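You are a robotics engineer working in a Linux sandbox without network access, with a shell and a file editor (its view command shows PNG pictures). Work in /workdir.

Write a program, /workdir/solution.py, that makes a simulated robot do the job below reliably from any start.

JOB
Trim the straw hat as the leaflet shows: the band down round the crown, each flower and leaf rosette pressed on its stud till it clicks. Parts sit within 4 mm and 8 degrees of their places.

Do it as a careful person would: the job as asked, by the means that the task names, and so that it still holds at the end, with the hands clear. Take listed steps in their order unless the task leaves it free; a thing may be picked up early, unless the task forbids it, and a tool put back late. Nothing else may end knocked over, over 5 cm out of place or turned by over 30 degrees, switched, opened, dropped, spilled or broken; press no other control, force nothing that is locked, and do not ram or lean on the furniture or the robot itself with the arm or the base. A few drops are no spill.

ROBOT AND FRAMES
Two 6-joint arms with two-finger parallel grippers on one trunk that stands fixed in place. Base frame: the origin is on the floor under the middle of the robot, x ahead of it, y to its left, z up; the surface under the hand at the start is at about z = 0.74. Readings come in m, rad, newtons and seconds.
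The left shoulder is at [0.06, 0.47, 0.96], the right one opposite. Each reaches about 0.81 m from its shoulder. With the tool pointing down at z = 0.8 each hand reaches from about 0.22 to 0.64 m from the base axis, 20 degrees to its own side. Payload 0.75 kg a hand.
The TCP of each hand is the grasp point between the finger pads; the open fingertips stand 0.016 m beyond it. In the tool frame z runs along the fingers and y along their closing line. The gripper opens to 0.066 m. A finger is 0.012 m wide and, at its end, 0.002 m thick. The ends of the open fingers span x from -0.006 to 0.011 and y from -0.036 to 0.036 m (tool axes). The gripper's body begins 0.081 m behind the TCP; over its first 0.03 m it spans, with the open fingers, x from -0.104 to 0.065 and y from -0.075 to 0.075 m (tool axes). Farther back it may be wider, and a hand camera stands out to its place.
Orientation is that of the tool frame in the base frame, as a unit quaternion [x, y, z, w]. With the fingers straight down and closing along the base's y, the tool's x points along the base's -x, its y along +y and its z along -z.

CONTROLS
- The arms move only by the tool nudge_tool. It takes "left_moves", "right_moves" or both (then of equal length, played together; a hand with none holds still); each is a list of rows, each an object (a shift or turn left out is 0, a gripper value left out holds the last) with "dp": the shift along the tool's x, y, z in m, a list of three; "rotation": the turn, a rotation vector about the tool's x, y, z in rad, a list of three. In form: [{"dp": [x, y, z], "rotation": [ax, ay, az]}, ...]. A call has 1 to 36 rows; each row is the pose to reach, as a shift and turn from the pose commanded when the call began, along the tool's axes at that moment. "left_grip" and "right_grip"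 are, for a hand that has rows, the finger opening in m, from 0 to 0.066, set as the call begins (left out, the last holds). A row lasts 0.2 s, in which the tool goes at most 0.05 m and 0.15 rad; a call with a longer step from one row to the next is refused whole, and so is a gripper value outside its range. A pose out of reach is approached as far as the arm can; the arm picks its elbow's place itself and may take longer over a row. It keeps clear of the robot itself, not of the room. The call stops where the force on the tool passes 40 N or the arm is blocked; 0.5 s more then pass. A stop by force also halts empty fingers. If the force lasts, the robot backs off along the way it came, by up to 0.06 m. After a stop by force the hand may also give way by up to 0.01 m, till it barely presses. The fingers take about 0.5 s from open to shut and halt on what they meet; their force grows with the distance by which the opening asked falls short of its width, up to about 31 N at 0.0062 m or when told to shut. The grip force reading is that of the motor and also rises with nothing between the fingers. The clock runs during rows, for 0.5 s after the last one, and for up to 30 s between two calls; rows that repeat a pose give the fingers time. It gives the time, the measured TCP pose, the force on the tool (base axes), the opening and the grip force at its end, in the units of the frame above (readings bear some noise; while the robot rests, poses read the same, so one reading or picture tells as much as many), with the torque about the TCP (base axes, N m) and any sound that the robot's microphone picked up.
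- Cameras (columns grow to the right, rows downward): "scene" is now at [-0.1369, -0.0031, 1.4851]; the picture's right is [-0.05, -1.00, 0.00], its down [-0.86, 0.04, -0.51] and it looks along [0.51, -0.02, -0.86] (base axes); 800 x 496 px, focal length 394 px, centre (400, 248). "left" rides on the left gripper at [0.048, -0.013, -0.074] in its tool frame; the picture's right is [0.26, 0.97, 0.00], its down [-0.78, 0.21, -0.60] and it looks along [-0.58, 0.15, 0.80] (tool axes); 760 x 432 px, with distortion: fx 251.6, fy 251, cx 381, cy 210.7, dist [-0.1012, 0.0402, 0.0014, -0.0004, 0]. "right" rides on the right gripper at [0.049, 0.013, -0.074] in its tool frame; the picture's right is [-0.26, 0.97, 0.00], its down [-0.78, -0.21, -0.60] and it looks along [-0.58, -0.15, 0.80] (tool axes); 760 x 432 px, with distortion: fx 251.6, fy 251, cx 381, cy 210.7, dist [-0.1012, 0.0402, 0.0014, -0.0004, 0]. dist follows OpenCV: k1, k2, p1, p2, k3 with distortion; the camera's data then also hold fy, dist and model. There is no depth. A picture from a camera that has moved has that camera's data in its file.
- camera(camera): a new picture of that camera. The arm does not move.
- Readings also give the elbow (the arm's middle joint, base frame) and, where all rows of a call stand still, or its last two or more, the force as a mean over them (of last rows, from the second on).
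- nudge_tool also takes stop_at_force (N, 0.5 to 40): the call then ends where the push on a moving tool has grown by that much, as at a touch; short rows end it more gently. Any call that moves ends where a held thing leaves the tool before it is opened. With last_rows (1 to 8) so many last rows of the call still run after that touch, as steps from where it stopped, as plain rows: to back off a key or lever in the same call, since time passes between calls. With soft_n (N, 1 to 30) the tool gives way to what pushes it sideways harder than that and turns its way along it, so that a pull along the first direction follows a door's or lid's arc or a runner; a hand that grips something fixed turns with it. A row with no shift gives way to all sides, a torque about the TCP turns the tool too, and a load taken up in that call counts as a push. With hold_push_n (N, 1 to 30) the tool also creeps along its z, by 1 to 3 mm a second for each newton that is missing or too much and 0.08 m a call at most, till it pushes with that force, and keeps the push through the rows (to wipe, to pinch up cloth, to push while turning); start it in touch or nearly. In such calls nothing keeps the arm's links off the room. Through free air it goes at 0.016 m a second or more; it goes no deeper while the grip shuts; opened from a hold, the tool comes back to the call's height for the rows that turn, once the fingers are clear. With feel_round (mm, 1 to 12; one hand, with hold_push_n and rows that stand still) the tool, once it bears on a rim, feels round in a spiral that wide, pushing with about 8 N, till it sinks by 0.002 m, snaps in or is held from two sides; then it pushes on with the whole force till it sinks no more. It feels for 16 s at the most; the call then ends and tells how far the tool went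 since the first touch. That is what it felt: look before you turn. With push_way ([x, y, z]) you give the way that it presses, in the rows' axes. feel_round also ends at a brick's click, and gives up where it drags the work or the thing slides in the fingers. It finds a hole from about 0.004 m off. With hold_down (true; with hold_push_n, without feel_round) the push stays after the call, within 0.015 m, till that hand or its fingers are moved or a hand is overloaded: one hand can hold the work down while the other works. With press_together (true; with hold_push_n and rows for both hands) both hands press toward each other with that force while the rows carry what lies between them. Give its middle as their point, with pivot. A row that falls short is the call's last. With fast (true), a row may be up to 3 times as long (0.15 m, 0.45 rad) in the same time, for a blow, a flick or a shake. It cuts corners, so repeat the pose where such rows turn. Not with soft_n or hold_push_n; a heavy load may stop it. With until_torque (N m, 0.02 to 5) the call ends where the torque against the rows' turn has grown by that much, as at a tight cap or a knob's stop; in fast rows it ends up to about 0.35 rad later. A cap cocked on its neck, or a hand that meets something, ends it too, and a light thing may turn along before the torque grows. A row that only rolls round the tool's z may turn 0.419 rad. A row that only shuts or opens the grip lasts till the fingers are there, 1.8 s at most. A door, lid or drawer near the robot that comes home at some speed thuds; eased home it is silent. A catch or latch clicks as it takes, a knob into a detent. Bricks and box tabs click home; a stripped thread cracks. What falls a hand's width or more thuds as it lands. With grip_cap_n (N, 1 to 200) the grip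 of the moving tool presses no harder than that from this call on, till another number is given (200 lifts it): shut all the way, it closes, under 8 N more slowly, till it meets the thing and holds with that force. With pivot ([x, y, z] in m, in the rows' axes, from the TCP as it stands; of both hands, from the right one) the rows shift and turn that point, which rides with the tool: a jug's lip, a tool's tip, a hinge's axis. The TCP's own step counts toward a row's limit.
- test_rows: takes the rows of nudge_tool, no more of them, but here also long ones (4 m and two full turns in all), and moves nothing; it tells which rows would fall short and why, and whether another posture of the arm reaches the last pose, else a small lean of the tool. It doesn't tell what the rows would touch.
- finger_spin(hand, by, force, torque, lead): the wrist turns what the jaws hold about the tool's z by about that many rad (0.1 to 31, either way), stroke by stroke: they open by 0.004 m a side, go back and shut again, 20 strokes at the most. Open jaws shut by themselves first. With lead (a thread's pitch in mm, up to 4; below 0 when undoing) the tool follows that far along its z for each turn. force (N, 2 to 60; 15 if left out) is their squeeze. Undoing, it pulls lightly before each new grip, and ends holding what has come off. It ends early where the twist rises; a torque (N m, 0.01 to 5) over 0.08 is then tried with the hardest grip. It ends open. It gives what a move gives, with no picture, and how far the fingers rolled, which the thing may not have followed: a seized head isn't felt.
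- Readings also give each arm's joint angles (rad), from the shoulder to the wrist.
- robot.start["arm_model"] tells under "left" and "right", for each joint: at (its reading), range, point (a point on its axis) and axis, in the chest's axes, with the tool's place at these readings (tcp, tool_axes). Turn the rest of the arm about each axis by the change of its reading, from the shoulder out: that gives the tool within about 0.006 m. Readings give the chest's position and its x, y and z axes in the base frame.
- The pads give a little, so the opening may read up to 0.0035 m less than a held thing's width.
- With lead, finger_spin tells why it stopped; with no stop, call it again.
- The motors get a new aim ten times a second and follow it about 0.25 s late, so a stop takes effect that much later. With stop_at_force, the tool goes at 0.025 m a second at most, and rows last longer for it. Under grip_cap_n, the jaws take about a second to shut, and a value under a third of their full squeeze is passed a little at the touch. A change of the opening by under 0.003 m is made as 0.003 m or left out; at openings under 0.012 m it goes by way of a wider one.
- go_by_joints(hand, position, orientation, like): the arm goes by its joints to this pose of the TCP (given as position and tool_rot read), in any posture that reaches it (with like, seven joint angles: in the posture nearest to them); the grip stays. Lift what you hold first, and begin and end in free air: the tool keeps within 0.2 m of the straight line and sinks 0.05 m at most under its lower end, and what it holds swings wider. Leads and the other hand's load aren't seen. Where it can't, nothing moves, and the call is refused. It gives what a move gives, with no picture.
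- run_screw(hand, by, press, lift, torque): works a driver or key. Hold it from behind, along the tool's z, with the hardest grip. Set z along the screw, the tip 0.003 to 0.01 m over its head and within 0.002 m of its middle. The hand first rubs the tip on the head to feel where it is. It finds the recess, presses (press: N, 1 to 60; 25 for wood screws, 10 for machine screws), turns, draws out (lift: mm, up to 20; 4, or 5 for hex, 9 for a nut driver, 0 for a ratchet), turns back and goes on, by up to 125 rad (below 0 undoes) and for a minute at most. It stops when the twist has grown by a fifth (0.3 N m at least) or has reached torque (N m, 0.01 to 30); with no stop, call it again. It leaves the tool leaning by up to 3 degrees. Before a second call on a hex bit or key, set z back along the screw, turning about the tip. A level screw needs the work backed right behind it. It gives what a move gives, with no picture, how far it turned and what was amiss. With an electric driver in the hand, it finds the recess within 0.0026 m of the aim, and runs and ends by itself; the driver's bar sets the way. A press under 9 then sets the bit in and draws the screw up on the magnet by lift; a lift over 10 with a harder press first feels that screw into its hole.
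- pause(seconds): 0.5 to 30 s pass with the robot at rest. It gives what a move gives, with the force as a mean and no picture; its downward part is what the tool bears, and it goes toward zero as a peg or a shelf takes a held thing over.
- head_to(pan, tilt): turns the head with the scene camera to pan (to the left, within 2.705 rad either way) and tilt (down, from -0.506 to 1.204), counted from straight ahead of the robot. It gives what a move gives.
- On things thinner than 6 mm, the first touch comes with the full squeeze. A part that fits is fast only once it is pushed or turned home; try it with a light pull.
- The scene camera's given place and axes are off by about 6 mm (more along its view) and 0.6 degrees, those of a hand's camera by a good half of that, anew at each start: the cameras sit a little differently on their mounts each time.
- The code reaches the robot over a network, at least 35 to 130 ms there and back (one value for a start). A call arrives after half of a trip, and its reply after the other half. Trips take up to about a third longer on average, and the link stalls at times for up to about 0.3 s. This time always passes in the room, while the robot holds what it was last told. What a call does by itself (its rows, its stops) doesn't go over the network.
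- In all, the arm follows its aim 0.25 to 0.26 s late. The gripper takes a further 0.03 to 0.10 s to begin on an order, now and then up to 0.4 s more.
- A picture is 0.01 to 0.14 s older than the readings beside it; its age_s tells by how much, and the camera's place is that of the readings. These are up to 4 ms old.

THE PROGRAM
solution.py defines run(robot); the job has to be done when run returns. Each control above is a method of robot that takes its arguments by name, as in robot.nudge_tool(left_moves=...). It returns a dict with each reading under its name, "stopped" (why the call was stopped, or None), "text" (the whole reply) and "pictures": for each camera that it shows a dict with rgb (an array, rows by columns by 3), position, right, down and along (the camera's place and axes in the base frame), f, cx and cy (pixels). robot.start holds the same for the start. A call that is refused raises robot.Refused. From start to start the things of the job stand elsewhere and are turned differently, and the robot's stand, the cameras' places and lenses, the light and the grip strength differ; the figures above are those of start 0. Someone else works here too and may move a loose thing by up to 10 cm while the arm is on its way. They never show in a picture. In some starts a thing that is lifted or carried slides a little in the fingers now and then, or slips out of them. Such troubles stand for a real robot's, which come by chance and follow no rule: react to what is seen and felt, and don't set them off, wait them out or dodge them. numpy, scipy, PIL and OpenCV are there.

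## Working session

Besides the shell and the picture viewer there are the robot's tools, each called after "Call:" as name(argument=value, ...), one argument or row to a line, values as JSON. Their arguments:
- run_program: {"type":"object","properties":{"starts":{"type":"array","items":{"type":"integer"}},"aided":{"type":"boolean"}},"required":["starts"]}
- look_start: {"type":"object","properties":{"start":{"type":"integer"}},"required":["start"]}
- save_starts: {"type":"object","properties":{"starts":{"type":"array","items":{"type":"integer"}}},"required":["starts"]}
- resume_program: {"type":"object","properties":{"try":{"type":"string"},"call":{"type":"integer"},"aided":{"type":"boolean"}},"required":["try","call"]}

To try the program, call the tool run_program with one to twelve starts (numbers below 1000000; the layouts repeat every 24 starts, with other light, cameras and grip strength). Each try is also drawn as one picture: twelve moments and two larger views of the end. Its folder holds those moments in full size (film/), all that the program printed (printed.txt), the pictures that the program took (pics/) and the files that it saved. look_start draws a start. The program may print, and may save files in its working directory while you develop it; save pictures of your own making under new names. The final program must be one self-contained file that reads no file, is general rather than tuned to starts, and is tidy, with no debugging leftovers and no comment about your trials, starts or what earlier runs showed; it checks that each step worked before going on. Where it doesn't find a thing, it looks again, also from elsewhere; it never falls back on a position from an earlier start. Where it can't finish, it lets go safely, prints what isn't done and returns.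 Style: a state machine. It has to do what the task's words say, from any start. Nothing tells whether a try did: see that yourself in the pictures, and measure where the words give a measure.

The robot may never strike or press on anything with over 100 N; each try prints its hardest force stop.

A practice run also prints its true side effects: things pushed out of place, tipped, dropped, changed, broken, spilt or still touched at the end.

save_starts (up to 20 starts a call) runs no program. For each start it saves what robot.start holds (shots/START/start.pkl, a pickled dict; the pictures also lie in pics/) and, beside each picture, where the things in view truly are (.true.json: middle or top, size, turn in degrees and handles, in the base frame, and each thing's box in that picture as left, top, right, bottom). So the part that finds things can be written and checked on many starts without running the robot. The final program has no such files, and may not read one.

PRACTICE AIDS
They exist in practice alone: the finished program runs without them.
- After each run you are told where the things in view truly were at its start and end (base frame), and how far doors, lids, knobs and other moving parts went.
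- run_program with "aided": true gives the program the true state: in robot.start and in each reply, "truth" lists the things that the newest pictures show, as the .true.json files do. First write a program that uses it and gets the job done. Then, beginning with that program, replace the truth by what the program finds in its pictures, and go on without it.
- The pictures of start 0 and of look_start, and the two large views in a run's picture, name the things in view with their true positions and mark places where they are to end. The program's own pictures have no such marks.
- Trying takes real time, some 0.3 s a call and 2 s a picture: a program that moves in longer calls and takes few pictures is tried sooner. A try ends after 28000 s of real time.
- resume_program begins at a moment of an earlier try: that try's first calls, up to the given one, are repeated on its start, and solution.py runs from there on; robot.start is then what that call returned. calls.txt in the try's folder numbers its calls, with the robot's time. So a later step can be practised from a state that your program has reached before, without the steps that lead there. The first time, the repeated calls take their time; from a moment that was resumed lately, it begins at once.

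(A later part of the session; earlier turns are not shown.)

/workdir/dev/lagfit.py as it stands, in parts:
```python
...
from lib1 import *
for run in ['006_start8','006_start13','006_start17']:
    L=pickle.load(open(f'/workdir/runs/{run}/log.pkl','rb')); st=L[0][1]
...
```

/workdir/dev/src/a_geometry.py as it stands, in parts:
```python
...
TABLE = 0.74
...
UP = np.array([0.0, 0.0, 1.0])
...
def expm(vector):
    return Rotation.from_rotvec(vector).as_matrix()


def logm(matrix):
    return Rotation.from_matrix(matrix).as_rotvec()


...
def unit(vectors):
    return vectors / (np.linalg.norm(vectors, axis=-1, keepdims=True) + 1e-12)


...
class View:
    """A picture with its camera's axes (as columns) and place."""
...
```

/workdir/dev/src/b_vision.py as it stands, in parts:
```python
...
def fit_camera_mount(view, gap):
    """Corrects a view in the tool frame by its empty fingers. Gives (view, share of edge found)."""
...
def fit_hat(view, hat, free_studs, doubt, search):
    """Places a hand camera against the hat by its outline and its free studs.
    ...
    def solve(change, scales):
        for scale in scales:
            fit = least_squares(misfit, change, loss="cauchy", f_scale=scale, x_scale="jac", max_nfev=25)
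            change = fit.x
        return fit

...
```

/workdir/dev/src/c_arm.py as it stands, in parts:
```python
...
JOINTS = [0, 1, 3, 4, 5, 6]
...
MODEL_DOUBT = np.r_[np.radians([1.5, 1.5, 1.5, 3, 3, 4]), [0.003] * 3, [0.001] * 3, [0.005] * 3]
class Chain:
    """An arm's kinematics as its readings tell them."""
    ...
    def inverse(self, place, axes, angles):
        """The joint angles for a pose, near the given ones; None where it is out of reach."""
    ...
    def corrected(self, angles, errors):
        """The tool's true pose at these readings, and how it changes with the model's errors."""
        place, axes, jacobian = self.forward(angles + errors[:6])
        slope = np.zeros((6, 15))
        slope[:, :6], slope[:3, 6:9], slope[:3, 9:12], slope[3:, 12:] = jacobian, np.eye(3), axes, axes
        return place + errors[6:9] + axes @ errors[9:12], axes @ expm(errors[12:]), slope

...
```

View /tmp/a.png

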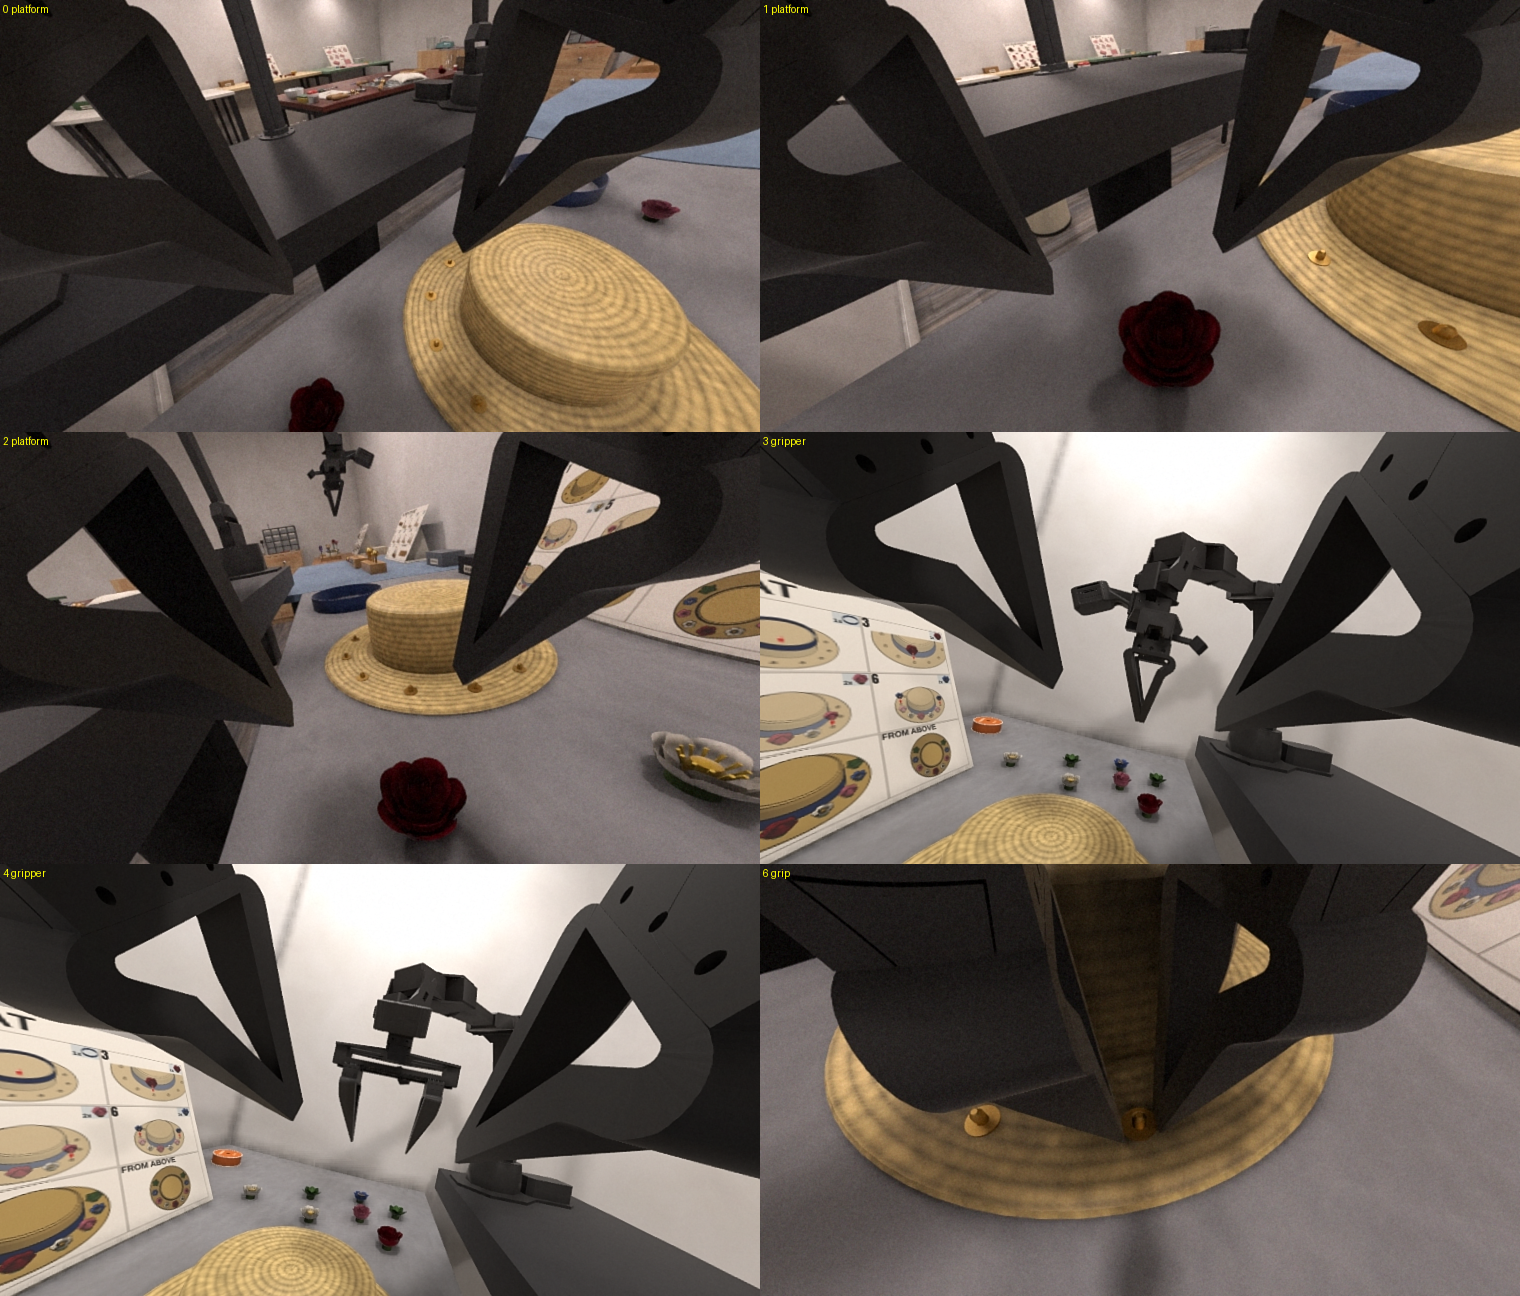

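```bash
cd /workdir; cat > dev/load.py <<'EOF'
import sys,pickle,time,glob; sys.path.insert(0,'/workdir/dev')
from mont import mont
exec(''.join(open(f'/workdir/dev/src/{f}.py').read() for f in ('a_geometry','b_vision','c_arm')))
np.set_printoptions(precision=2,suppress=True,linewidth=200)
EOF
cat > /tmp/t.py <<'EOF'
exec(open('/workdir/dev/load.py').read())
D={}
for run in ['006_start8','006_start13','006_start17']:
    L=pickle.load(open(f'/workdir/runs/{run}/log.pkl','rb')); hat=[t for t in L[0][1]['truth'] if t['name']=='straw hat'][0]
    hat=np.r_[hat['centre'][:2],np.radians(hat['yaw']-90)]; n=0
    for tag,r in L:
        if tag=='fing':
            h=list(r['pictures'])[0]; st=r['state']; v=View(r['pictures'][h]); Q=Rotation.from_quat(st[h+'_tool_rot']).as_matrix(); q=np.array(st[h+'_position'])
            g=View(v.picture,Q.T@v.axes,Q.T@(v.place-q)); m,share=fit_camera_mount(g,st[h+'_finger_gap']); ch=Chain(L[0][1],h); D[run,h]=(ch,m.axes,m.place,hat,[])
        if tag=='hat':
            v=View(r['pictures'][h]); Q=v.axes@g.axes.T; q=v.place-Q@g.place; v=View(v.picture,Q@m.axes,q+Q@m.place)
            ang=ch.inverse(q,Q,np.array(r['state'][h+'_joint angles'])[JOINTS])
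            f=fit_hat(v,hat,range(-4,5),(0.03,0.1),0.014)
            if f is None or ang is None or not f[2]: continue
            D[run,h][4].append((ang,f[0].place,f[0].axes,f[1],f[2]))
pickle.dump({k:(v[0].__dict__,)+v[1:] for k,v in D.items()},open('/tmp/cal.pkl','wb'))
EOF
python3 /tmp/t.py; cat > /tmp/t2.py <<'EOF'
exec(open('/workdir/dev/load.py').read())
D=pickle.load(open('/tmp/cal.pkl','rb'))
for k,(cd,Rc,tc,hat,S) in D.items():
    ch=Chain.__new__(Chain); ch.__dict__=cd; x=np.zeros(15)
    for it in range(5):
        H=np.diag(1/MODEL_DOUBT**2); b=-H@x; res=[]
        for ang,t,Rv,info,seen in S:
            p,R,J=ch.corrected(ang,x); lever=R@tc; J=J.copy(); J[:3]+=np.cross(J[3:].T,lever).T
            e=np.r_[t-p-lever,logm(Rv@(R@Rc).T)]
            W=np.linalg.inv(np.linalg.inv(info+np.eye(6))+np.diag(np.repeat([0.0003,0.0015],3)**2)); H+=J.T@W@J; b+=J.T@W@e
            res.append(np.r_[e*np.repeat([1000,57.3],3),np.degrees(np.arcsin(R[2,0])),np.linalg.norm((p-ch.shoulder)[:2]),p[2]-TABLE,len(seen),np.degrees(ang)])
        x=x+np.linalg.solve(H,b)
    res=np.array(res); print(k,res[:,:6].std(0),np.degrees(x[:6]),x[6:12]*1000)
    if k[0]=='006_start8' and k[1]=='right' or k==('006_start17','left'): print(res[np.argsort(res[:,6])])
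EOF
python3 /tmp/t2.py
```

```text
('006_start8', 'right') [0.3  0.29 0.76 0.09 0.13 0.09] [ 0.99  0.13 -0.5  -3.24 -1.19  6.09] [-7.5   4.13 -1.47  0.07  0.69 -0.29]
[[  -0.12   -0.08   -0.51   -0.06   -0.01    0.02  -29.23    0.48    0.12    2.     35.21   20.8   108.31   37.4    33.01  -71.94]
 [  -0.32    0.29    0.59    0.16    0.13   -0.08  -28.69    0.45    0.09    5.     58.91   20.61  115.8   -37.48   26.66   59.85]
 [   0.37    0.07   -0.31    0.01   -0.11    0.04  -22.8     0.4     0.14    3.     35.07    9.04  119.59   32.09   40.31  -59.09]
 [   0.02   -0.14   -1.28   -0.08    0.14    0.08  -20.58    0.46    0.09    3.     21.41   32.8    90.51   27.02   61.96 -109.97]
 [   0.27    0.51    0.78    0.09    0.19   -0.05  -19.69    0.47    0.09    5.     60.59   23.78  105.1   -13.34   36.31   39.92]
 [  -0.09    0.07   -0.71    0.09    0.     -0.1   -15.45    0.47    0.12    4.     33.1    25.4    95.44   20.5    54.02  -65.14]
 [   0.74   -0.28    0.41    0.09    0.01    0.09  -14.73    0.45    0.11    5.     54.76   20.3   106.21  -12.48   41.88    9.06]
 [  -0.5    -0.69   -1.5     0.01    0.12   -0.14  -14.26    0.53    0.12    2.     26.2    51.81   48.37   16.49   92.94 -102.78]
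 [   0.16    0.21    0.43    0.04   -0.06   -0.05  -13.96    0.46    0.13    4.     56.44   18.29  103.59   -1.94   45.78   26.04]
 [  -0.29   -0.09   -0.88    0.08   -0.06    0.1   -13.62    0.43    0.11    2.     33.59   17.73  109.7    15.13   42.53  -66.23]
 [  -0.09   -0.68   -0.91   -0.16   -0.1     0.05  -13.34    0.51    0.11    3.     27.49   40.48   70.79   18.66   72.52  -83.62]
 [  -0.      0.53    0.98   -0.05    0.19   -0.13  -12.18    0.54    0.1     5.     66.7    46.88   59.47   -8.55   79.94   98.51]
 [   0.28   -0.35   -0.47   -0.02   -0.14    0.16  -10.93    0.44    0.12    4.     40.78   19.56  105.06    4.08   45.14  -31.18]
 [   0.03   -0.04    0.37    0.03    0.08   -0.02  -10.55    0.48    0.08    4.     58.73   28.31   97.51   -1.56   44.91   35.41]
 [   0.18   -0.45   -0.08   -0.02    0.04    0.02  -10.27    0.45    0.12    5.     47.56   20.65  102.04    2.48   48.55   -0.23]
 [   0.03    0.01   -0.21    0.13   -0.14    0.02   -8.72    0.39    0.13    2.     54.01   11.19  113.74    2.75   47.69    7.8 ]
 [   0.56    0.21   -1.14    0.02    0.11    0.19   -6.97    0.54    0.07    1.     30.76   41.49   75.39    8.92   56.07  -81.82]
 [   0.02   -0.13   -1.26    0.1     0.33    0.03   -4.06    0.5     0.11    3.     38.32   31.82   85.84    4.84   54.74  -78.62]
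 [  -0.16   -0.04   -0.25   -0.02   -0.21    0.19   -3.04    0.4     0.09    3.     45.58   20.36  109.65    8.95   47.86   -0.53]
 [   0.33    0.3     1.32   -0.07    0.41   -0.03   -2.97    0.52    0.07    5.     62.42   41.92   74.52   -0.13   65.36   83.85]
 [   0.15   -0.39    0.41   -0.05    0.03   -0.04   -2.65    0.54    0.11    3.     61.99   40.59   68.93    2.01   66.41   67.43]
 [   0.08   -0.26   -0.49    0.15    0.01    0.08   -2.16    0.44    0.12    4.     47.56   21.83  101.15   -7.43   54.25  -16.27]
 [   0.33   -0.25    0.95    0.01    0.02   -0.18   -2.12    0.55    0.13    4.     63.23   46.14   53.69    0.97   82.01   75.57]
 [   0.54   -0.35    0.09    0.27    0.1     0.03   -0.78    0.41    0.12    3.     55.68   19.97  102.52    1.21   58.43    0.92]
 [   0.23   -0.46    0.4     0.02    0.01   -0.03   -0.72    0.51    0.09    3.     61.09   39.86   73.59    1.39   70.02   59.88]
 [   0.47   -0.17    0.73   -0.08    0.1    -0.05    0.41    0.5     0.12    5.     60.52   39.86   68.71    1.68   78.93   66.52]
 [   0.08    0.32    1.28   -0.13    0.24    0.02    1.5     0.52    0.07    5.     62.18   42.21   74.46    4.76   63.26   86.59]
 [  -0.02   -0.04    0.58   -0.06    0.11    0.01    1.8     0.47    0.09    5.     58.89   36.45   80.42    2.05   70.71   57.26]
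 [   0.29   -0.23    0.3    -0.11    0.07    0.1     2.34    0.48    0.09    2.     58.57   34.01   84.56    5.76   63.81   46.67]
 [   0.22   -0.14   -0.57    0.13   -0.05    0.08    2.66    0.43    0.11    3.     45.14   24.55   98.05   -4.85   58.44  -30.79]
 [  -0.01    0.11    0.03    0.03   -0.1     0.02    3.1     0.44    0.12    2.     58.77   27.42   90.21   -0.99   70.22   28.69]
 [   0.36   -0.15    0.58    0.04    0.03   -0.1     3.83    0.49    0.11    3.     58.58   36.75   76.47    5.58   71.68   45.44]
 [  -0.67    0.04   -0.71    0.01    0.04   -0.1     6.12    0.46    0.09    3.     34.22   34.99   83.6    -0.04   70.04  -65.95]
 [  -0.24    0.05   -0.96    0.04    0.04    0.      6.47    0.49    0.1     2.     30.04   39.24   74.26   -3.12   72.49  -88.33]]
('006_start8', 'left') [2.37 0.85 0.6  0.12 0.13 0.65] [ 0.07  0.18 -0.77  0.52  3.88 -3.4 ] [11.76  0.94 -3.82  0.63  1.23 -1.81]
('006_start13', 'right') [0.26 0.2  0.45 0.08 0.12 0.08] [ 0.31 -0.02 -0.21 -0.51  1.73  1.57] [ 5.32  0.18 -1.48 -0.3   0.59 -0.31]
('006_start13', 'left') [0.3  0.28 0.34 0.07 0.07 0.07] [-1.1   0.23 -0.47  3.63  0.86 -0.32] [ 1.31  3.69 -0.33  0.63  0.13 -0.4 ]
('006_start17', 'right') [0.27 0.29 0.28 0.07 0.07 0.06] [ 0.92  0.3  -0.52 -1.67 -1.11  0.13] [-3.71 -1.96 -1.56 -0.79  0.48 -0.27]
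('006_start17', 'left') [1.2  1.74 1.72 0.44 0.57 0.27] [ 0.03  0.32 -0.24 -1.9  -0.38  0.34] [-6.41 -4.22 -0.28  0.76  0.1  -0.94]
[[ -0.06  -0.21  -0.38  -0.02  -0.02   0.03 -31.31   0.56   0.12   5.    56.87  30.8   90.44 -14.69  29.84  28.46]
 [ -0.4    0.05  -0.93  -0.04  -0.14  -0.08 -31.16   0.61   0.12   4.    71.08  47.79  58.89 -29.51  61.48  80.01]
 [ -0.21   0.07  -0.83  -0.01  -0.14  -0.01 -28.74   0.61   0.08   5.    66.27  48.34  63.89 -26.06  52.08  69.43]
 [  0.07  -0.11  -0.79   0.01  -0.14  -0.03 -27.46   0.62   0.1    4.    69.71  55.62  46.23 -24.6   67.6   75.68]
 [ -0.45  -0.57  -1.09   0.07  -0.19  -0.03 -26.98   0.63   0.11   4.    67.02  55.46  44.93 -23.09  65.78  76.13]
 [ -0.19   0.35  -0.12   0.08   0.03   0.11 -23.75   0.52   0.09   4.    46.99  28.91  98.76  -5.93  27.68  -6.61]
 [  0.27  -0.12   1.36   0.15  -0.05   0.05 -23.33   0.49   0.09   2.    30.02  29.44  96.74  31.83  44.3  -60.13]
 [ -0.17  -0.97  -0.01   0.12  -0.05   0.29 -23.29   0.46   0.09   3.    57.61  22.16 109.93 -21.35  29.79  46.9 ]
 [ -0.22   0.17   0.21   0.07   0.1   -0.   -22.75   0.57   0.09   4.    35.72  44.33  68.78  25.35  57.89 -71.37]
 [ -0.01  -0.34   1.44   0.1   -0.17   0.04 -20.94   0.59   0.12   2.    25.28  49.3   51.93  22.81  72.74 -86.02]
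 [ -0.15  -0.21  -0.28   0.07  -0.04   0.02 -17.86   0.53   0.12   3.    57.7   31.29  85.19 -11.66  48.97  24.  ]
 [ -0.22  -0.22  -0.2    0.06  -0.11   0.05 -16.86   0.48   0.11   3.    48.47  23.44 100.76  -9.53  38.86   1.35]
 [ -0.03  -0.11  -0.38  -0.02  -0.2   -0.02 -15.63   0.6    0.11   5.    62.24  48.36  56.06 -10.88  64.19  69.24]
 [ -0.24   0.02  -0.29   0.06  -0.09   0.03 -15.08   0.51   0.11   3.    61.54  30.17  89.69  -9.02  48.08  47.43]
 [  0.13   0.25   0.18   0.05   0.12  -0.01 -14.9    0.49   0.1    3.    48.03  26.88  96.34   0.7   40.89 -20.6 ]
 [ -0.4   -0.3    1.07   0.09  -0.03  -0.09 -14.12   0.61   0.1    3.    33.46  52.4   49.    12.07  65.81 -68.6 ]
 [ -0.02   0.15   0.11   0.01   0.01   0.1  -12.71   0.58   0.09   3.    39.02  46.3   63.65  12.4   59.24 -73.05]
 [ -0.02   0.17  -0.1   -0.09   0.05   0.03 -11.5    0.54   0.11   3.    59.05  36.61  76.82  -3.62  56.51  30.4 ]
 [ -0.21  -0.17  -0.34  -0.06  -0.04   0.01  -9.16   0.58   0.1    4.    60.89  51.7   49.34  -7.86  75.4   40.74]
 [ -0.06  -0.32   0.74   0.09  -0.12  -0.1   -8.67   0.59   0.13   3.    37.38  49.99  48.4    7.24  73.31 -63.56]
 [  0.76   0.15   0.51   0.11   0.11  -0.06  -7.34   0.5    0.08   2.    38.96  38.52  78.47  13.13  64.18 -53.99]
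 [ -0.15  -0.26   0.22   0.14  -0.08   0.    -5.55   0.54   0.11   3.    48.11  38.99  71.49   8.19  63.7    4.5 ]
 [  6.53   9.6    9.21  -2.4    3.14  -1.47  -2.8    0.56   0.08   2.    65.03  56.89  43.04  -6.27  85.03  46.88]
 [ -0.53  -0.31   0.28   0.04  -0.08  -0.01  -2.02   0.58   0.13   3.    40.93  48.85  48.91   0.83  76.28 -63.05]
 [ -0.1   -0.63  -0.01   0.04  -0.01   0.1   -1.49   0.56   0.1    2.    58.14  45.8   61.51   3.95  69.23  42.8 ]
 [ -0.18   0.08  -0.18  -0.09   0.01   0.05   0.63   0.54   0.09   2.    42.71  41.82  70.66  -4.8   63.45 -40.19]
 [ -0.2    0.06   0.23  -0.02   0.05   0.01   0.88   0.56   0.1    3.    43.26  53.03  46.89   5.76  84.13 -34.61]
 [ -0.06  -0.3   -0.08   0.11  -0.09   0.05   1.76   0.54   0.1    3.    57.79  45.82  60.99   4.27  73.88  43.9 ]
 [ -0.28  -0.06  -0.22   0.09  -0.12   0.08   2.8    0.48   0.09   2.    56.95  38.53  77.35  -5.69  70.42  23.19]
 [ -0.06  -0.33   0.34   0.19  -0.13   0.01   4.23   0.44   0.09   1.    50.89  31.08  90.43  -4.64  63.95   9.06]
 [ -0.49  -0.42   0.61  -0.01  -0.08   0.06   5.12   0.57   0.12   2.    38.09  50.05  48.55  -5.22  80.13 -58.86]]
```

```bash
cd /workdir; cat > /tmp/t2.py <<'EOF'
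exec(open('/workdir/dev/load.py').read())
D=pickle.load(open('/tmp/cal.pkl','rb'))
def frames(ch,angles):
    turn, shift, points, ways = np.eye(3), np.zeros(3), [], []
    for point, way, step in zip(ch.points, ch.ways, expm(ch.ways * (angles - ch.rest)[:, None])):
        points.append(turn @ point + shift); ways.append(turn @ way); shift = shift + turn @ (point - step @ point); turn = turn @ step
    return np.array(points),np.array(ways)
for mode in ['','B','L','G','S','BL','BG','BS','BLG','BLGA']:
  print('mode',mode)
  for k,(cd,Rc,tc,hat,S) in D.items():
    ch=Chain.__new__(Chain); ch.__dict__=cd; x=np.zeros(15); y=None; wt=np.ones(len(S))
    for it in range(8):
        rows=[]
        for ang,t,Rv,info,seen in S:
            p,R,J=ch.corrected(ang,x); lever=R@tc; P,A=frames(ch,ang); ex=[];sg=[]
            if 'B' in mode:
                for a in np.eye(3)[:2]: ex.append(np.r_[np.cross(a,p-ch.shoulder),a]*np.pi/180); sg.append(0.7)
            if 'L' in mode:
                for a in (unit(P[2]-P[1]),unit(P[4]-P[2])): ex.append(np.r_[a,0,0,0]/1000); sg.append(2)
            if 'G' in mode:
                ms=[(0.8,(P[1]+P[2])/2,2),(0.6,(P[2]+P[4])/2,3),(0.9,P[4]+0.09*R[:,2]-0.015*R[:,0],6)]
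                for j in range(1,5): ex.append(J[:,j]*sum(m*9.81*np.cross(c-P[j],-UP)@A[j] for m,c,n in ms if j<n)*np.pi/180); sg.append(0.5)
            if 'S' in mode:
                for j in range(6): ex.append(J[:,j]*ang[j]*np.pi/180); sg.append(0.7)
            if 'A' in mode:
                for j in range(1,5):
                    a=unit(np.cross(A[j],A[j+1] if j!=1 else P[2]-P[1])); ex.append(np.r_[np.cross(a,p-P[j]),a]*np.pi/180); sg.append(0.3)
            J=np.c_[J,np.array(ex).reshape(-1,6).T]; J[:3]+=np.cross(J[3:].T,lever).T
            if y is None: y=np.zeros(len(sg))
            e=np.r_[t-p-lever,logm(Rv@(R@Rc).T)]-J[:,15:]@y
            rows.append((J,e,np.linalg.inv(np.linalg.inv(info+np.eye(6))+np.diag(np.repeat([0.0002,0.001],3)**2))))
        if it>1: wt=np.array([1/(1+(e@W@e/30)**2) for J,e,W in rows])
        H=np.diag(1/np.r_[MODEL_DOUBT,sg]**2); b=-H@np.r_[x,y]
        for (J,e,W),w in zip(rows,wt): H+=w*J.T@W@J; b+=w*J.T@W@e
        d=np.linalg.solve(H,b); x=x+d[:15]; y=y+d[15:]
    res=np.array([e for J,e,W in rows])[wt>0.05]*np.repeat([1000,57.3],3); print(k[0][9:],k[1][0],res.std(0),np.degrees(x[:6]).round(1),(x[6:12]*1000).round(1),y)
EOF
python3 /tmp/t2.py
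```

```text
mode 
8 r [0.3  0.31 0.79 0.09 0.14 0.08] [ 0.9  0.2 -0.6 -3.3 -1.2  6.1] [-8.3  4.4 -1.5 -0.   0.4 -0.4] []
8 l [0.37 0.27 0.64 0.11 0.12 0.09] [ 0.3  0.2 -0.7  0.5  3.7 -3.2] [13.9  2.4 -2.   0.6  0.9 -0.6] []
13 r [0.29 0.19 0.47 0.07 0.12 0.08] [ 0.3  0.  -0.2 -0.5  1.7  1.6] [ 5.2  0.1 -1.3 -0.3  0.5 -0.3] []
13 l [0.3  0.28 0.34 0.07 0.07 0.07] [-1.1  0.2 -0.5  3.6  0.9 -0.3] [ 1.2  3.6 -0.3  0.6  0.1 -0.4] []
17 r [0.27 0.29 0.29 0.07 0.07 0.06] [ 0.9  0.3 -0.5 -1.7 -1.1  0.1] [-3.9 -1.9 -1.5 -0.8  0.4 -0.3] []
17 l [0.24 0.27 0.58 0.08 0.08 0.07] [ 0.2  0.3 -0.2 -1.9 -0.4  0.5] [-5.2 -3.7 -0.2  0.9 -0.3 -1.1] []
mode B
8 r [0.3  0.25 0.25 0.05 0.09 0.07] [ 0.8 -0.6 -0.5 -3.5 -1.2  6.1] [-8.5  5.2 -1.  -0.4  0.1 -0.4] [-0.37  0.86]
8 l [0.33 0.21 0.36 0.05 0.08 0.08] [ 0.3 -0.6 -0.6  0.3  3.7 -3.2] [14.   2.2 -0.9  0.2  1.  -0.4] [0.55 0.83]
13 r [0.22 0.18 0.24 0.06 0.08 0.07] [ 0.3 -0.7 -0.2 -0.6  1.8  1.6] [ 5.4  0.4 -1.2 -0.7  0.5 -0.3] [-0.37  0.62]
13 l [0.29 0.28 0.33 0.07 0.07 0.07] [-1.1  0.4 -0.5  3.7  0.9 -0.3] [ 1.3  3.8 -0.5  0.7  0.1 -0.5] [-0.13 -0.14]
17 r [0.27 0.29 0.26 0.06 0.07 0.06] [ 0.9 -0.1 -0.5 -1.6 -1.1  0.1] [-3.7 -1.7 -1.2 -1.   0.4 -0.2] [-0.34  0.32]
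17 l [0.23 0.26 0.26 0.07 0.07 0.06] [ 0.2  0.2 -0.2 -1.8 -0.4  0.5] [-4.6 -3.1 -0.3  0.8 -0.6 -1.1] [ 0.23 -0.15]
mode L
8 r [0.29 0.31 0.77 0.09 0.14 0.09] [ 1.   0.2 -0.5 -3.3 -1.3  6.1] [-7.6  4.8 -0.4  0.1  0.5 -0.6] [-1.06  0.07]
8 l [0.32 0.26 0.61 0.1  0.12 0.09] [ 0.3  0.3 -0.7  0.5  3.6 -3.2] [15.1  1.1 -0.5  1.   0.7 -1.2] [-1.52 -0.51]
13 r [0.28 0.2  0.44 0.07 0.12 0.08] [ 0.3  0.1 -0.3 -0.5  1.7  1.6] [ 6.1  0.9 -1.   0.   0.7 -0.7] [-0.95 -0.64]
13 l [0.29 0.28 0.34 0.07 0.07 0.07] [-1.1  0.2 -0.5  3.6  0.9 -0.3] [ 1.6  3.2 -0.6  0.8  0.1 -0.6] [-0.13 -0.44]
17 r [0.26 0.28 0.29 0.07 0.07 0.06] [ 0.9  0.3 -0.5 -1.7 -1.1  0.1] [-3.3 -1.4 -1.6 -0.6  0.5 -0.5] [-0.36 -0.41]
17 l [0.24 0.25 0.58 0.07 0.08 0.07] [ 0.1  0.3 -0.2 -1.9 -0.4  0.5] [-4.3 -4.7 -0.3  1.2 -0.3 -1.5] [-0.61 -0.63]
mode G
8 r [0.29 0.3  0.77 0.08 0.12 0.08] [ 1.   0.1 -0.5 -3.3 -1.2  6.1] [-7.4  4.8 -1.  -0.1  0.5 -0. ] [-0.01  0.04  0.67 -0.23]
8 l [0.37 0.24 0.63 0.1  0.1  0.1 ] [ 0.4  0.4 -0.7  0.5  3.6 -3.2] [14.5  2.2 -0.7  0.4  0.9 -0.1] [-0.02  0.08  0.74 -0.2 ]
13 r [0.27 0.21 0.43 0.06 0.1  0.08] [ 0.3 -0.2 -0.  -0.5  1.7  1.6] [ 5.7  0.7 -1.6 -0.3  0.5 -0.2] [ 0.01 -0.    0.38 -0.28]
13 l [0.3  0.29 0.34 0.07 0.07 0.07] [-1.1  0.3 -0.5  3.6  0.8 -0.3] [ 1.2  3.7 -0.1  0.6  0.1 -0.3] [-0.   -0.01 -0.    0.07]
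17 r [0.27 0.28 0.29 0.07 0.07 0.06] [ 0.9  0.2 -0.5 -1.6 -1.1  0.1] [-3.6 -1.6 -1.6 -0.8  0.4 -0.2] [ 0.01  0.01  0.25 -0.08]
17 l [0.24 0.27 0.58 0.08 0.08 0.07] [ 0.2  0.4 -0.3 -1.9 -0.4  0.5] [-5.2 -3.5  0.   0.9 -0.3 -1. ] [-0.    0.02 -0.05  0.16]
mode S
8 r [0.3  0.28 0.78 0.08 0.12 0.08] [ 0.9 -0.1  0.1 -3.3 -1.3  6.1] [-7.1  5.5 -2.1  0.1  0.5 -0.3] [ 0.11 -0.07 -0.18 -0.23  0.02  0.04]
8 l [0.36 0.26 0.59 0.09 0.11 0.08] [ 0.2 -0.1  0.3  0.5  3.8 -3.2] [15.   1.1 -2.8  0.7  0.8 -0.4] [ 0.12 -0.22 -0.35 -0.38 -0.15  0.01]
13 r [0.24 0.2  0.42 0.06 0.11 0.07] [ 0.4 -0.1  0.1 -0.5  1.7  1.6] [ 5.5  0.7 -2.1  0.   0.5 -0.6] [-0.11 -0.04 -0.12 -0.17  0.07 -0.04]
13 l [0.29 0.28 0.34 0.07 0.07 0.06] [-1.1  0.3 -0.5  3.7  0.9 -0.3] [ 1.3  3.8  0.3  0.7  0.1 -0.2] [-0.06 -0.03 -0.02 -0.11 -0.06 -0.01]
17 r [0.27 0.27 0.28 0.07 0.07 0.06] [ 0.9  0.2 -0.3 -1.7 -1.1  0.1] [-3.5 -1.5 -1.9 -0.7  0.4 -0.2] [ 0.01 -0.01 -0.08 -0.12 -0.03  0.01]
17 l [0.23 0.26 0.57 0.07 0.08 0.08] [ 0.3  0.6 -0.6 -1.9 -0.3  0.5] [-5.5 -3.   0.7  1.1 -0.4 -1.3] [-0.18  0.    0.06 -0.02 -0.04 -0.05]
mode BL
8 r [0.3  0.23 0.25 0.05 0.09 0.07] [ 0.8 -0.7 -0.5 -3.5 -1.1  6.1] [-8.1  5.7 -1.6 -0.2  0.2 -0.6] [-0.42  0.9  -0.09 -0.63]
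8 l [0.28 0.19 0.33 0.05 0.08 0.08] [ 0.3 -0.7 -0.6  0.3  3.7 -3.2] [15.2  0.7 -1.2  0.6  0.8 -1.1] [ 0.59  0.85 -0.85 -1.13]
13 r [0.22 0.18 0.24 0.06 0.08 0.07] [ 0.3 -0.7 -0.2 -0.6  1.8  1.6] [ 5.7  0.6 -1.5 -0.6  0.5 -0.4] [-0.4   0.64 -0.07 -0.37]
13 l [0.29 0.28 0.33 0.07 0.07 0.07] [-1.1  0.4 -0.5  3.7  0.9 -0.3] [ 1.7  3.3 -0.7  0.8  0.1 -0.7] [-0.1  -0.13 -0.23 -0.42]
17 r [0.26 0.26 0.26 0.06 0.07 0.06] [ 0.9 -0.2 -0.5 -1.6 -1.1  0.1] [-2.7 -0.7 -1.7 -0.7  0.5 -0.6] [-0.41  0.38 -0.4  -0.87]
17 l [0.23 0.25 0.27 0.07 0.08 0.06] [ 0.2  0.2 -0.2 -1.8 -0.4  0.5] [-4.5 -3.3 -0.1  0.8 -0.6 -1.1] [ 0.24 -0.14 -0.2  -0.02]
mode BG
8 r [0.29 0.24 0.24 0.05 0.09 0.06] [ 0.9 -0.6 -0.5 -3.5 -1.2  6.1] [-8.3  5.3 -0.8 -0.4  0.2 -0.1] [-0.27  0.77  0.01  0.02  0.28  0.09]
8 l [0.33 0.2  0.35 0.06 0.07 0.08] [ 0.3 -0.6 -0.7  0.3  3.7 -3.2] [14.1  2.2 -0.6  0.2  1.  -0.1] [ 0.48  0.78 -0.    0.03  0.24  0.12]
13 r [0.22 0.18 0.24 0.06 0.08 0.07] [ 0.3 -0.7 -0.  -0.6  1.8  1.6] [ 5.6  0.6 -1.7 -0.5  0.5 -0.4] [-0.27  0.52  0.02 -0.02  0.1  -0.11]
13 l [0.29 0.28 0.33 0.07 0.07 0.07] [-1.1  0.5 -0.5  3.7  0.8 -0.3] [ 1.3  3.8 -0.2  0.7  0.1 -0.3] [-0.17 -0.18 -0.    0.    0.1   0.03]
17 r [0.27 0.28 0.26 0.06 0.07 0.06] [ 0.9 -0.2 -0.4 -1.6 -1.1  0.1] [-3.6 -1.6 -1.5 -0.9  0.4 -0.2] [-0.26  0.23  0.01 -0.02  0.15 -0.03]
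17 l [0.24 0.27 0.26 0.06 0.07 0.06] [ 0.2  0.1 -0.1 -1.8 -0.4  0.5] [-4.8 -2.8  0.4  0.7 -0.6 -0.9] [ 0.41 -0.01 -0.   -0.07 -0.13  0.2 ]
mode BS
8 r [0.29 0.24 0.25 0.05 0.09 0.06] [ 0.9 -0.6 -0.4 -3.5 -1.1  6.1] [-8.3  5.3 -0.9 -0.2  0.2 -0.3] [-0.31  0.79 -0.04 -0.01 -0.05 -0.11 -0.03  0.01]
8 l [0.3  0.19 0.34 0.06 0.07 0.08] [ 0.5 -0.5 -0.6  0.3  3.9 -3.2] [13.9  2.2 -0.9  0.6  0.9 -0.5] [ 0.55  0.83 -0.17 -0.08 -0.1  -0.22 -0.13 -0.05]
13 r [0.21 0.17 0.24 0.06 0.08 0.07] [ 0.5 -0.6 -0.4 -0.6  1.8  1.6] [ 5.1  0.  -1.1 -0.4  0.5 -0.5] [-0.4   0.63 -0.18 -0.    0.03 -0.04  0.06 -0.04]
13 l [0.28 0.27 0.33 0.07 0.07 0.06] [-1.1  0.5 -0.4  3.7  0.9 -0.3] [ 1.4  3.8 -0.2  0.8  0.1 -0.3] [-0.2  -0.19 -0.03 -0.05 -0.06 -0.14 -0.06 -0.  ]
17 r [0.26 0.27 0.26 0.06 0.07 0.06] [ 1.  -0.1 -0.5 -1.6 -1.   0.1] [-3.7 -1.6 -1.3 -0.8  0.4 -0.4] [-0.36  0.33 -0.1  -0.02 -0.04 -0.04 -0.05 -0.01]
17 l [0.23 0.27 0.24 0.06 0.07 0.07] [ 0.3  0.3 -0.5 -1.8 -0.3  0.5] [-5.  -2.6  1.2  0.7 -0.6 -1. ] [ 0.4  -0.01 -0.09 -0.01  0.08  0.04 -0.04 -0.02]
mode BLG
8 r [0.29 0.23 0.25 0.05 0.09 0.06] [ 0.9 -0.6 -0.4 -3.5 -1.2  6.1] [-8.   5.6 -0.6 -0.3  0.2 -0.2] [-0.26  0.76 -0.44 -0.07  0.02  0.    0.28  0.12]
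8 l [0.28 0.18 0.33 0.06 0.07 0.08] [ 0.3 -0.7 -0.5  0.3  3.7 -3.2] [15.3  0.7 -1.   0.6  0.8 -0.9] [ 0.61  0.87 -0.97 -1.25  0.   -0.06  0.13  0.14]
13 r [0.22 0.18 0.23 0.06 0.08 0.07] [ 0.3 -0.8  0.  -0.6  1.8  1.6] [ 5.9  0.7 -1.3 -0.4  0.5 -0.4] [-0.22  0.48 -0.58  0.29  0.03 -0.03  0.1  -0.05]
13 l [0.29 0.28 0.33 0.07 0.07 0.07] [-1.1  0.5 -0.4  3.7  0.9 -0.3] [ 1.9  3.2 -0.7  0.8  0.1 -0.6] [-0.07 -0.11 -0.02 -0.91 -0.02 -0.03  0.07 -0.01]
17 r [0.25 0.26 0.26 0.06 0.07 0.06] [ 0.9 -0.3 -0.2 -1.6 -1.   0.1] [-2.4 -0.5 -1.7 -0.6  0.5 -0.7] [-0.39  0.35 -0.72 -1.02  0.01 -0.1   0.07 -0.02]
17 l [0.23 0.26 0.25 0.06 0.07 0.07] [ 0.2  0.1  0.1 -1.8 -0.4  0.5] [-4.  -3.7  0.2  0.9 -0.6 -1.3] [ 0.52  0.09 -0.36 -0.81 -0.   -0.12 -0.17  0.19]
mode BLGA
8 r [0.29 0.23 0.24 0.05 0.09 0.06] [ 0.8 -0.6 -0.5 -3.6 -1.2  6.1] [-8.   5.4 -0.7 -0.3  0.2 -0.2] [-0.27  0.77 -0.25 -0.1   0.01  0.02  0.29  0.11 -0.06 -0.01  0.01 -0.06]
8 l [0.27 0.18 0.33 0.06 0.06 0.06] [ 0.2 -0.4 -0.5  0.1  3.8 -3.1] [15.5  0.4 -1.6  0.6  0.9 -1.1] [ 0.63  0.85 -0.47 -2.11 -0.03 -0.06  0.15 -0.02  0.07 -0.03  0.   -0.26]
13 r [0.22 0.18 0.23 0.06 0.08 0.07] [ 0.3 -0.8  0.  -0.7  1.8  1.6] [ 5.9  0.7 -1.3 -0.4  0.5 -0.5] [-0.23  0.49 -0.62  0.24  0.03 -0.04  0.11 -0.04 -0.02 -0.04 -0.04 -0.03]
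13 l [0.28 0.27 0.33 0.07 0.07 0.06] [-1.1  0.6 -0.5  3.6  0.9 -0.4] [ 2.   3.1 -0.8  0.8  0.1 -0.6] [ 0.02 -0.07  0.21 -1.24 -0.03 -0.02  0.06 -0.05 -0.02 -0.06 -0.13 -0.11]
17 r [0.26 0.26 0.25 0.06 0.06 0.06] [ 0.9 -0.3 -0.2 -1.7 -1.   0.1] [-2.4 -0.4 -1.8 -0.6  0.4 -0.7] [-0.38  0.33 -0.71 -1.07  0.01 -0.1   0.07 -0.03  0.01 -0.05  0.   -0.01]
17 l [0.23 0.25 0.25 0.06 0.07 0.06] [ 0.1  0.1  0.1 -1.7 -0.4  0.5] [-4.1 -3.9  0.3  0.9 -0.6 -1.4] [ 0.52  0.09 -0.37 -0.86 -0.01 -0.11 -0.18  0.19  0.04 -0.08 -0.03  0.04]
```

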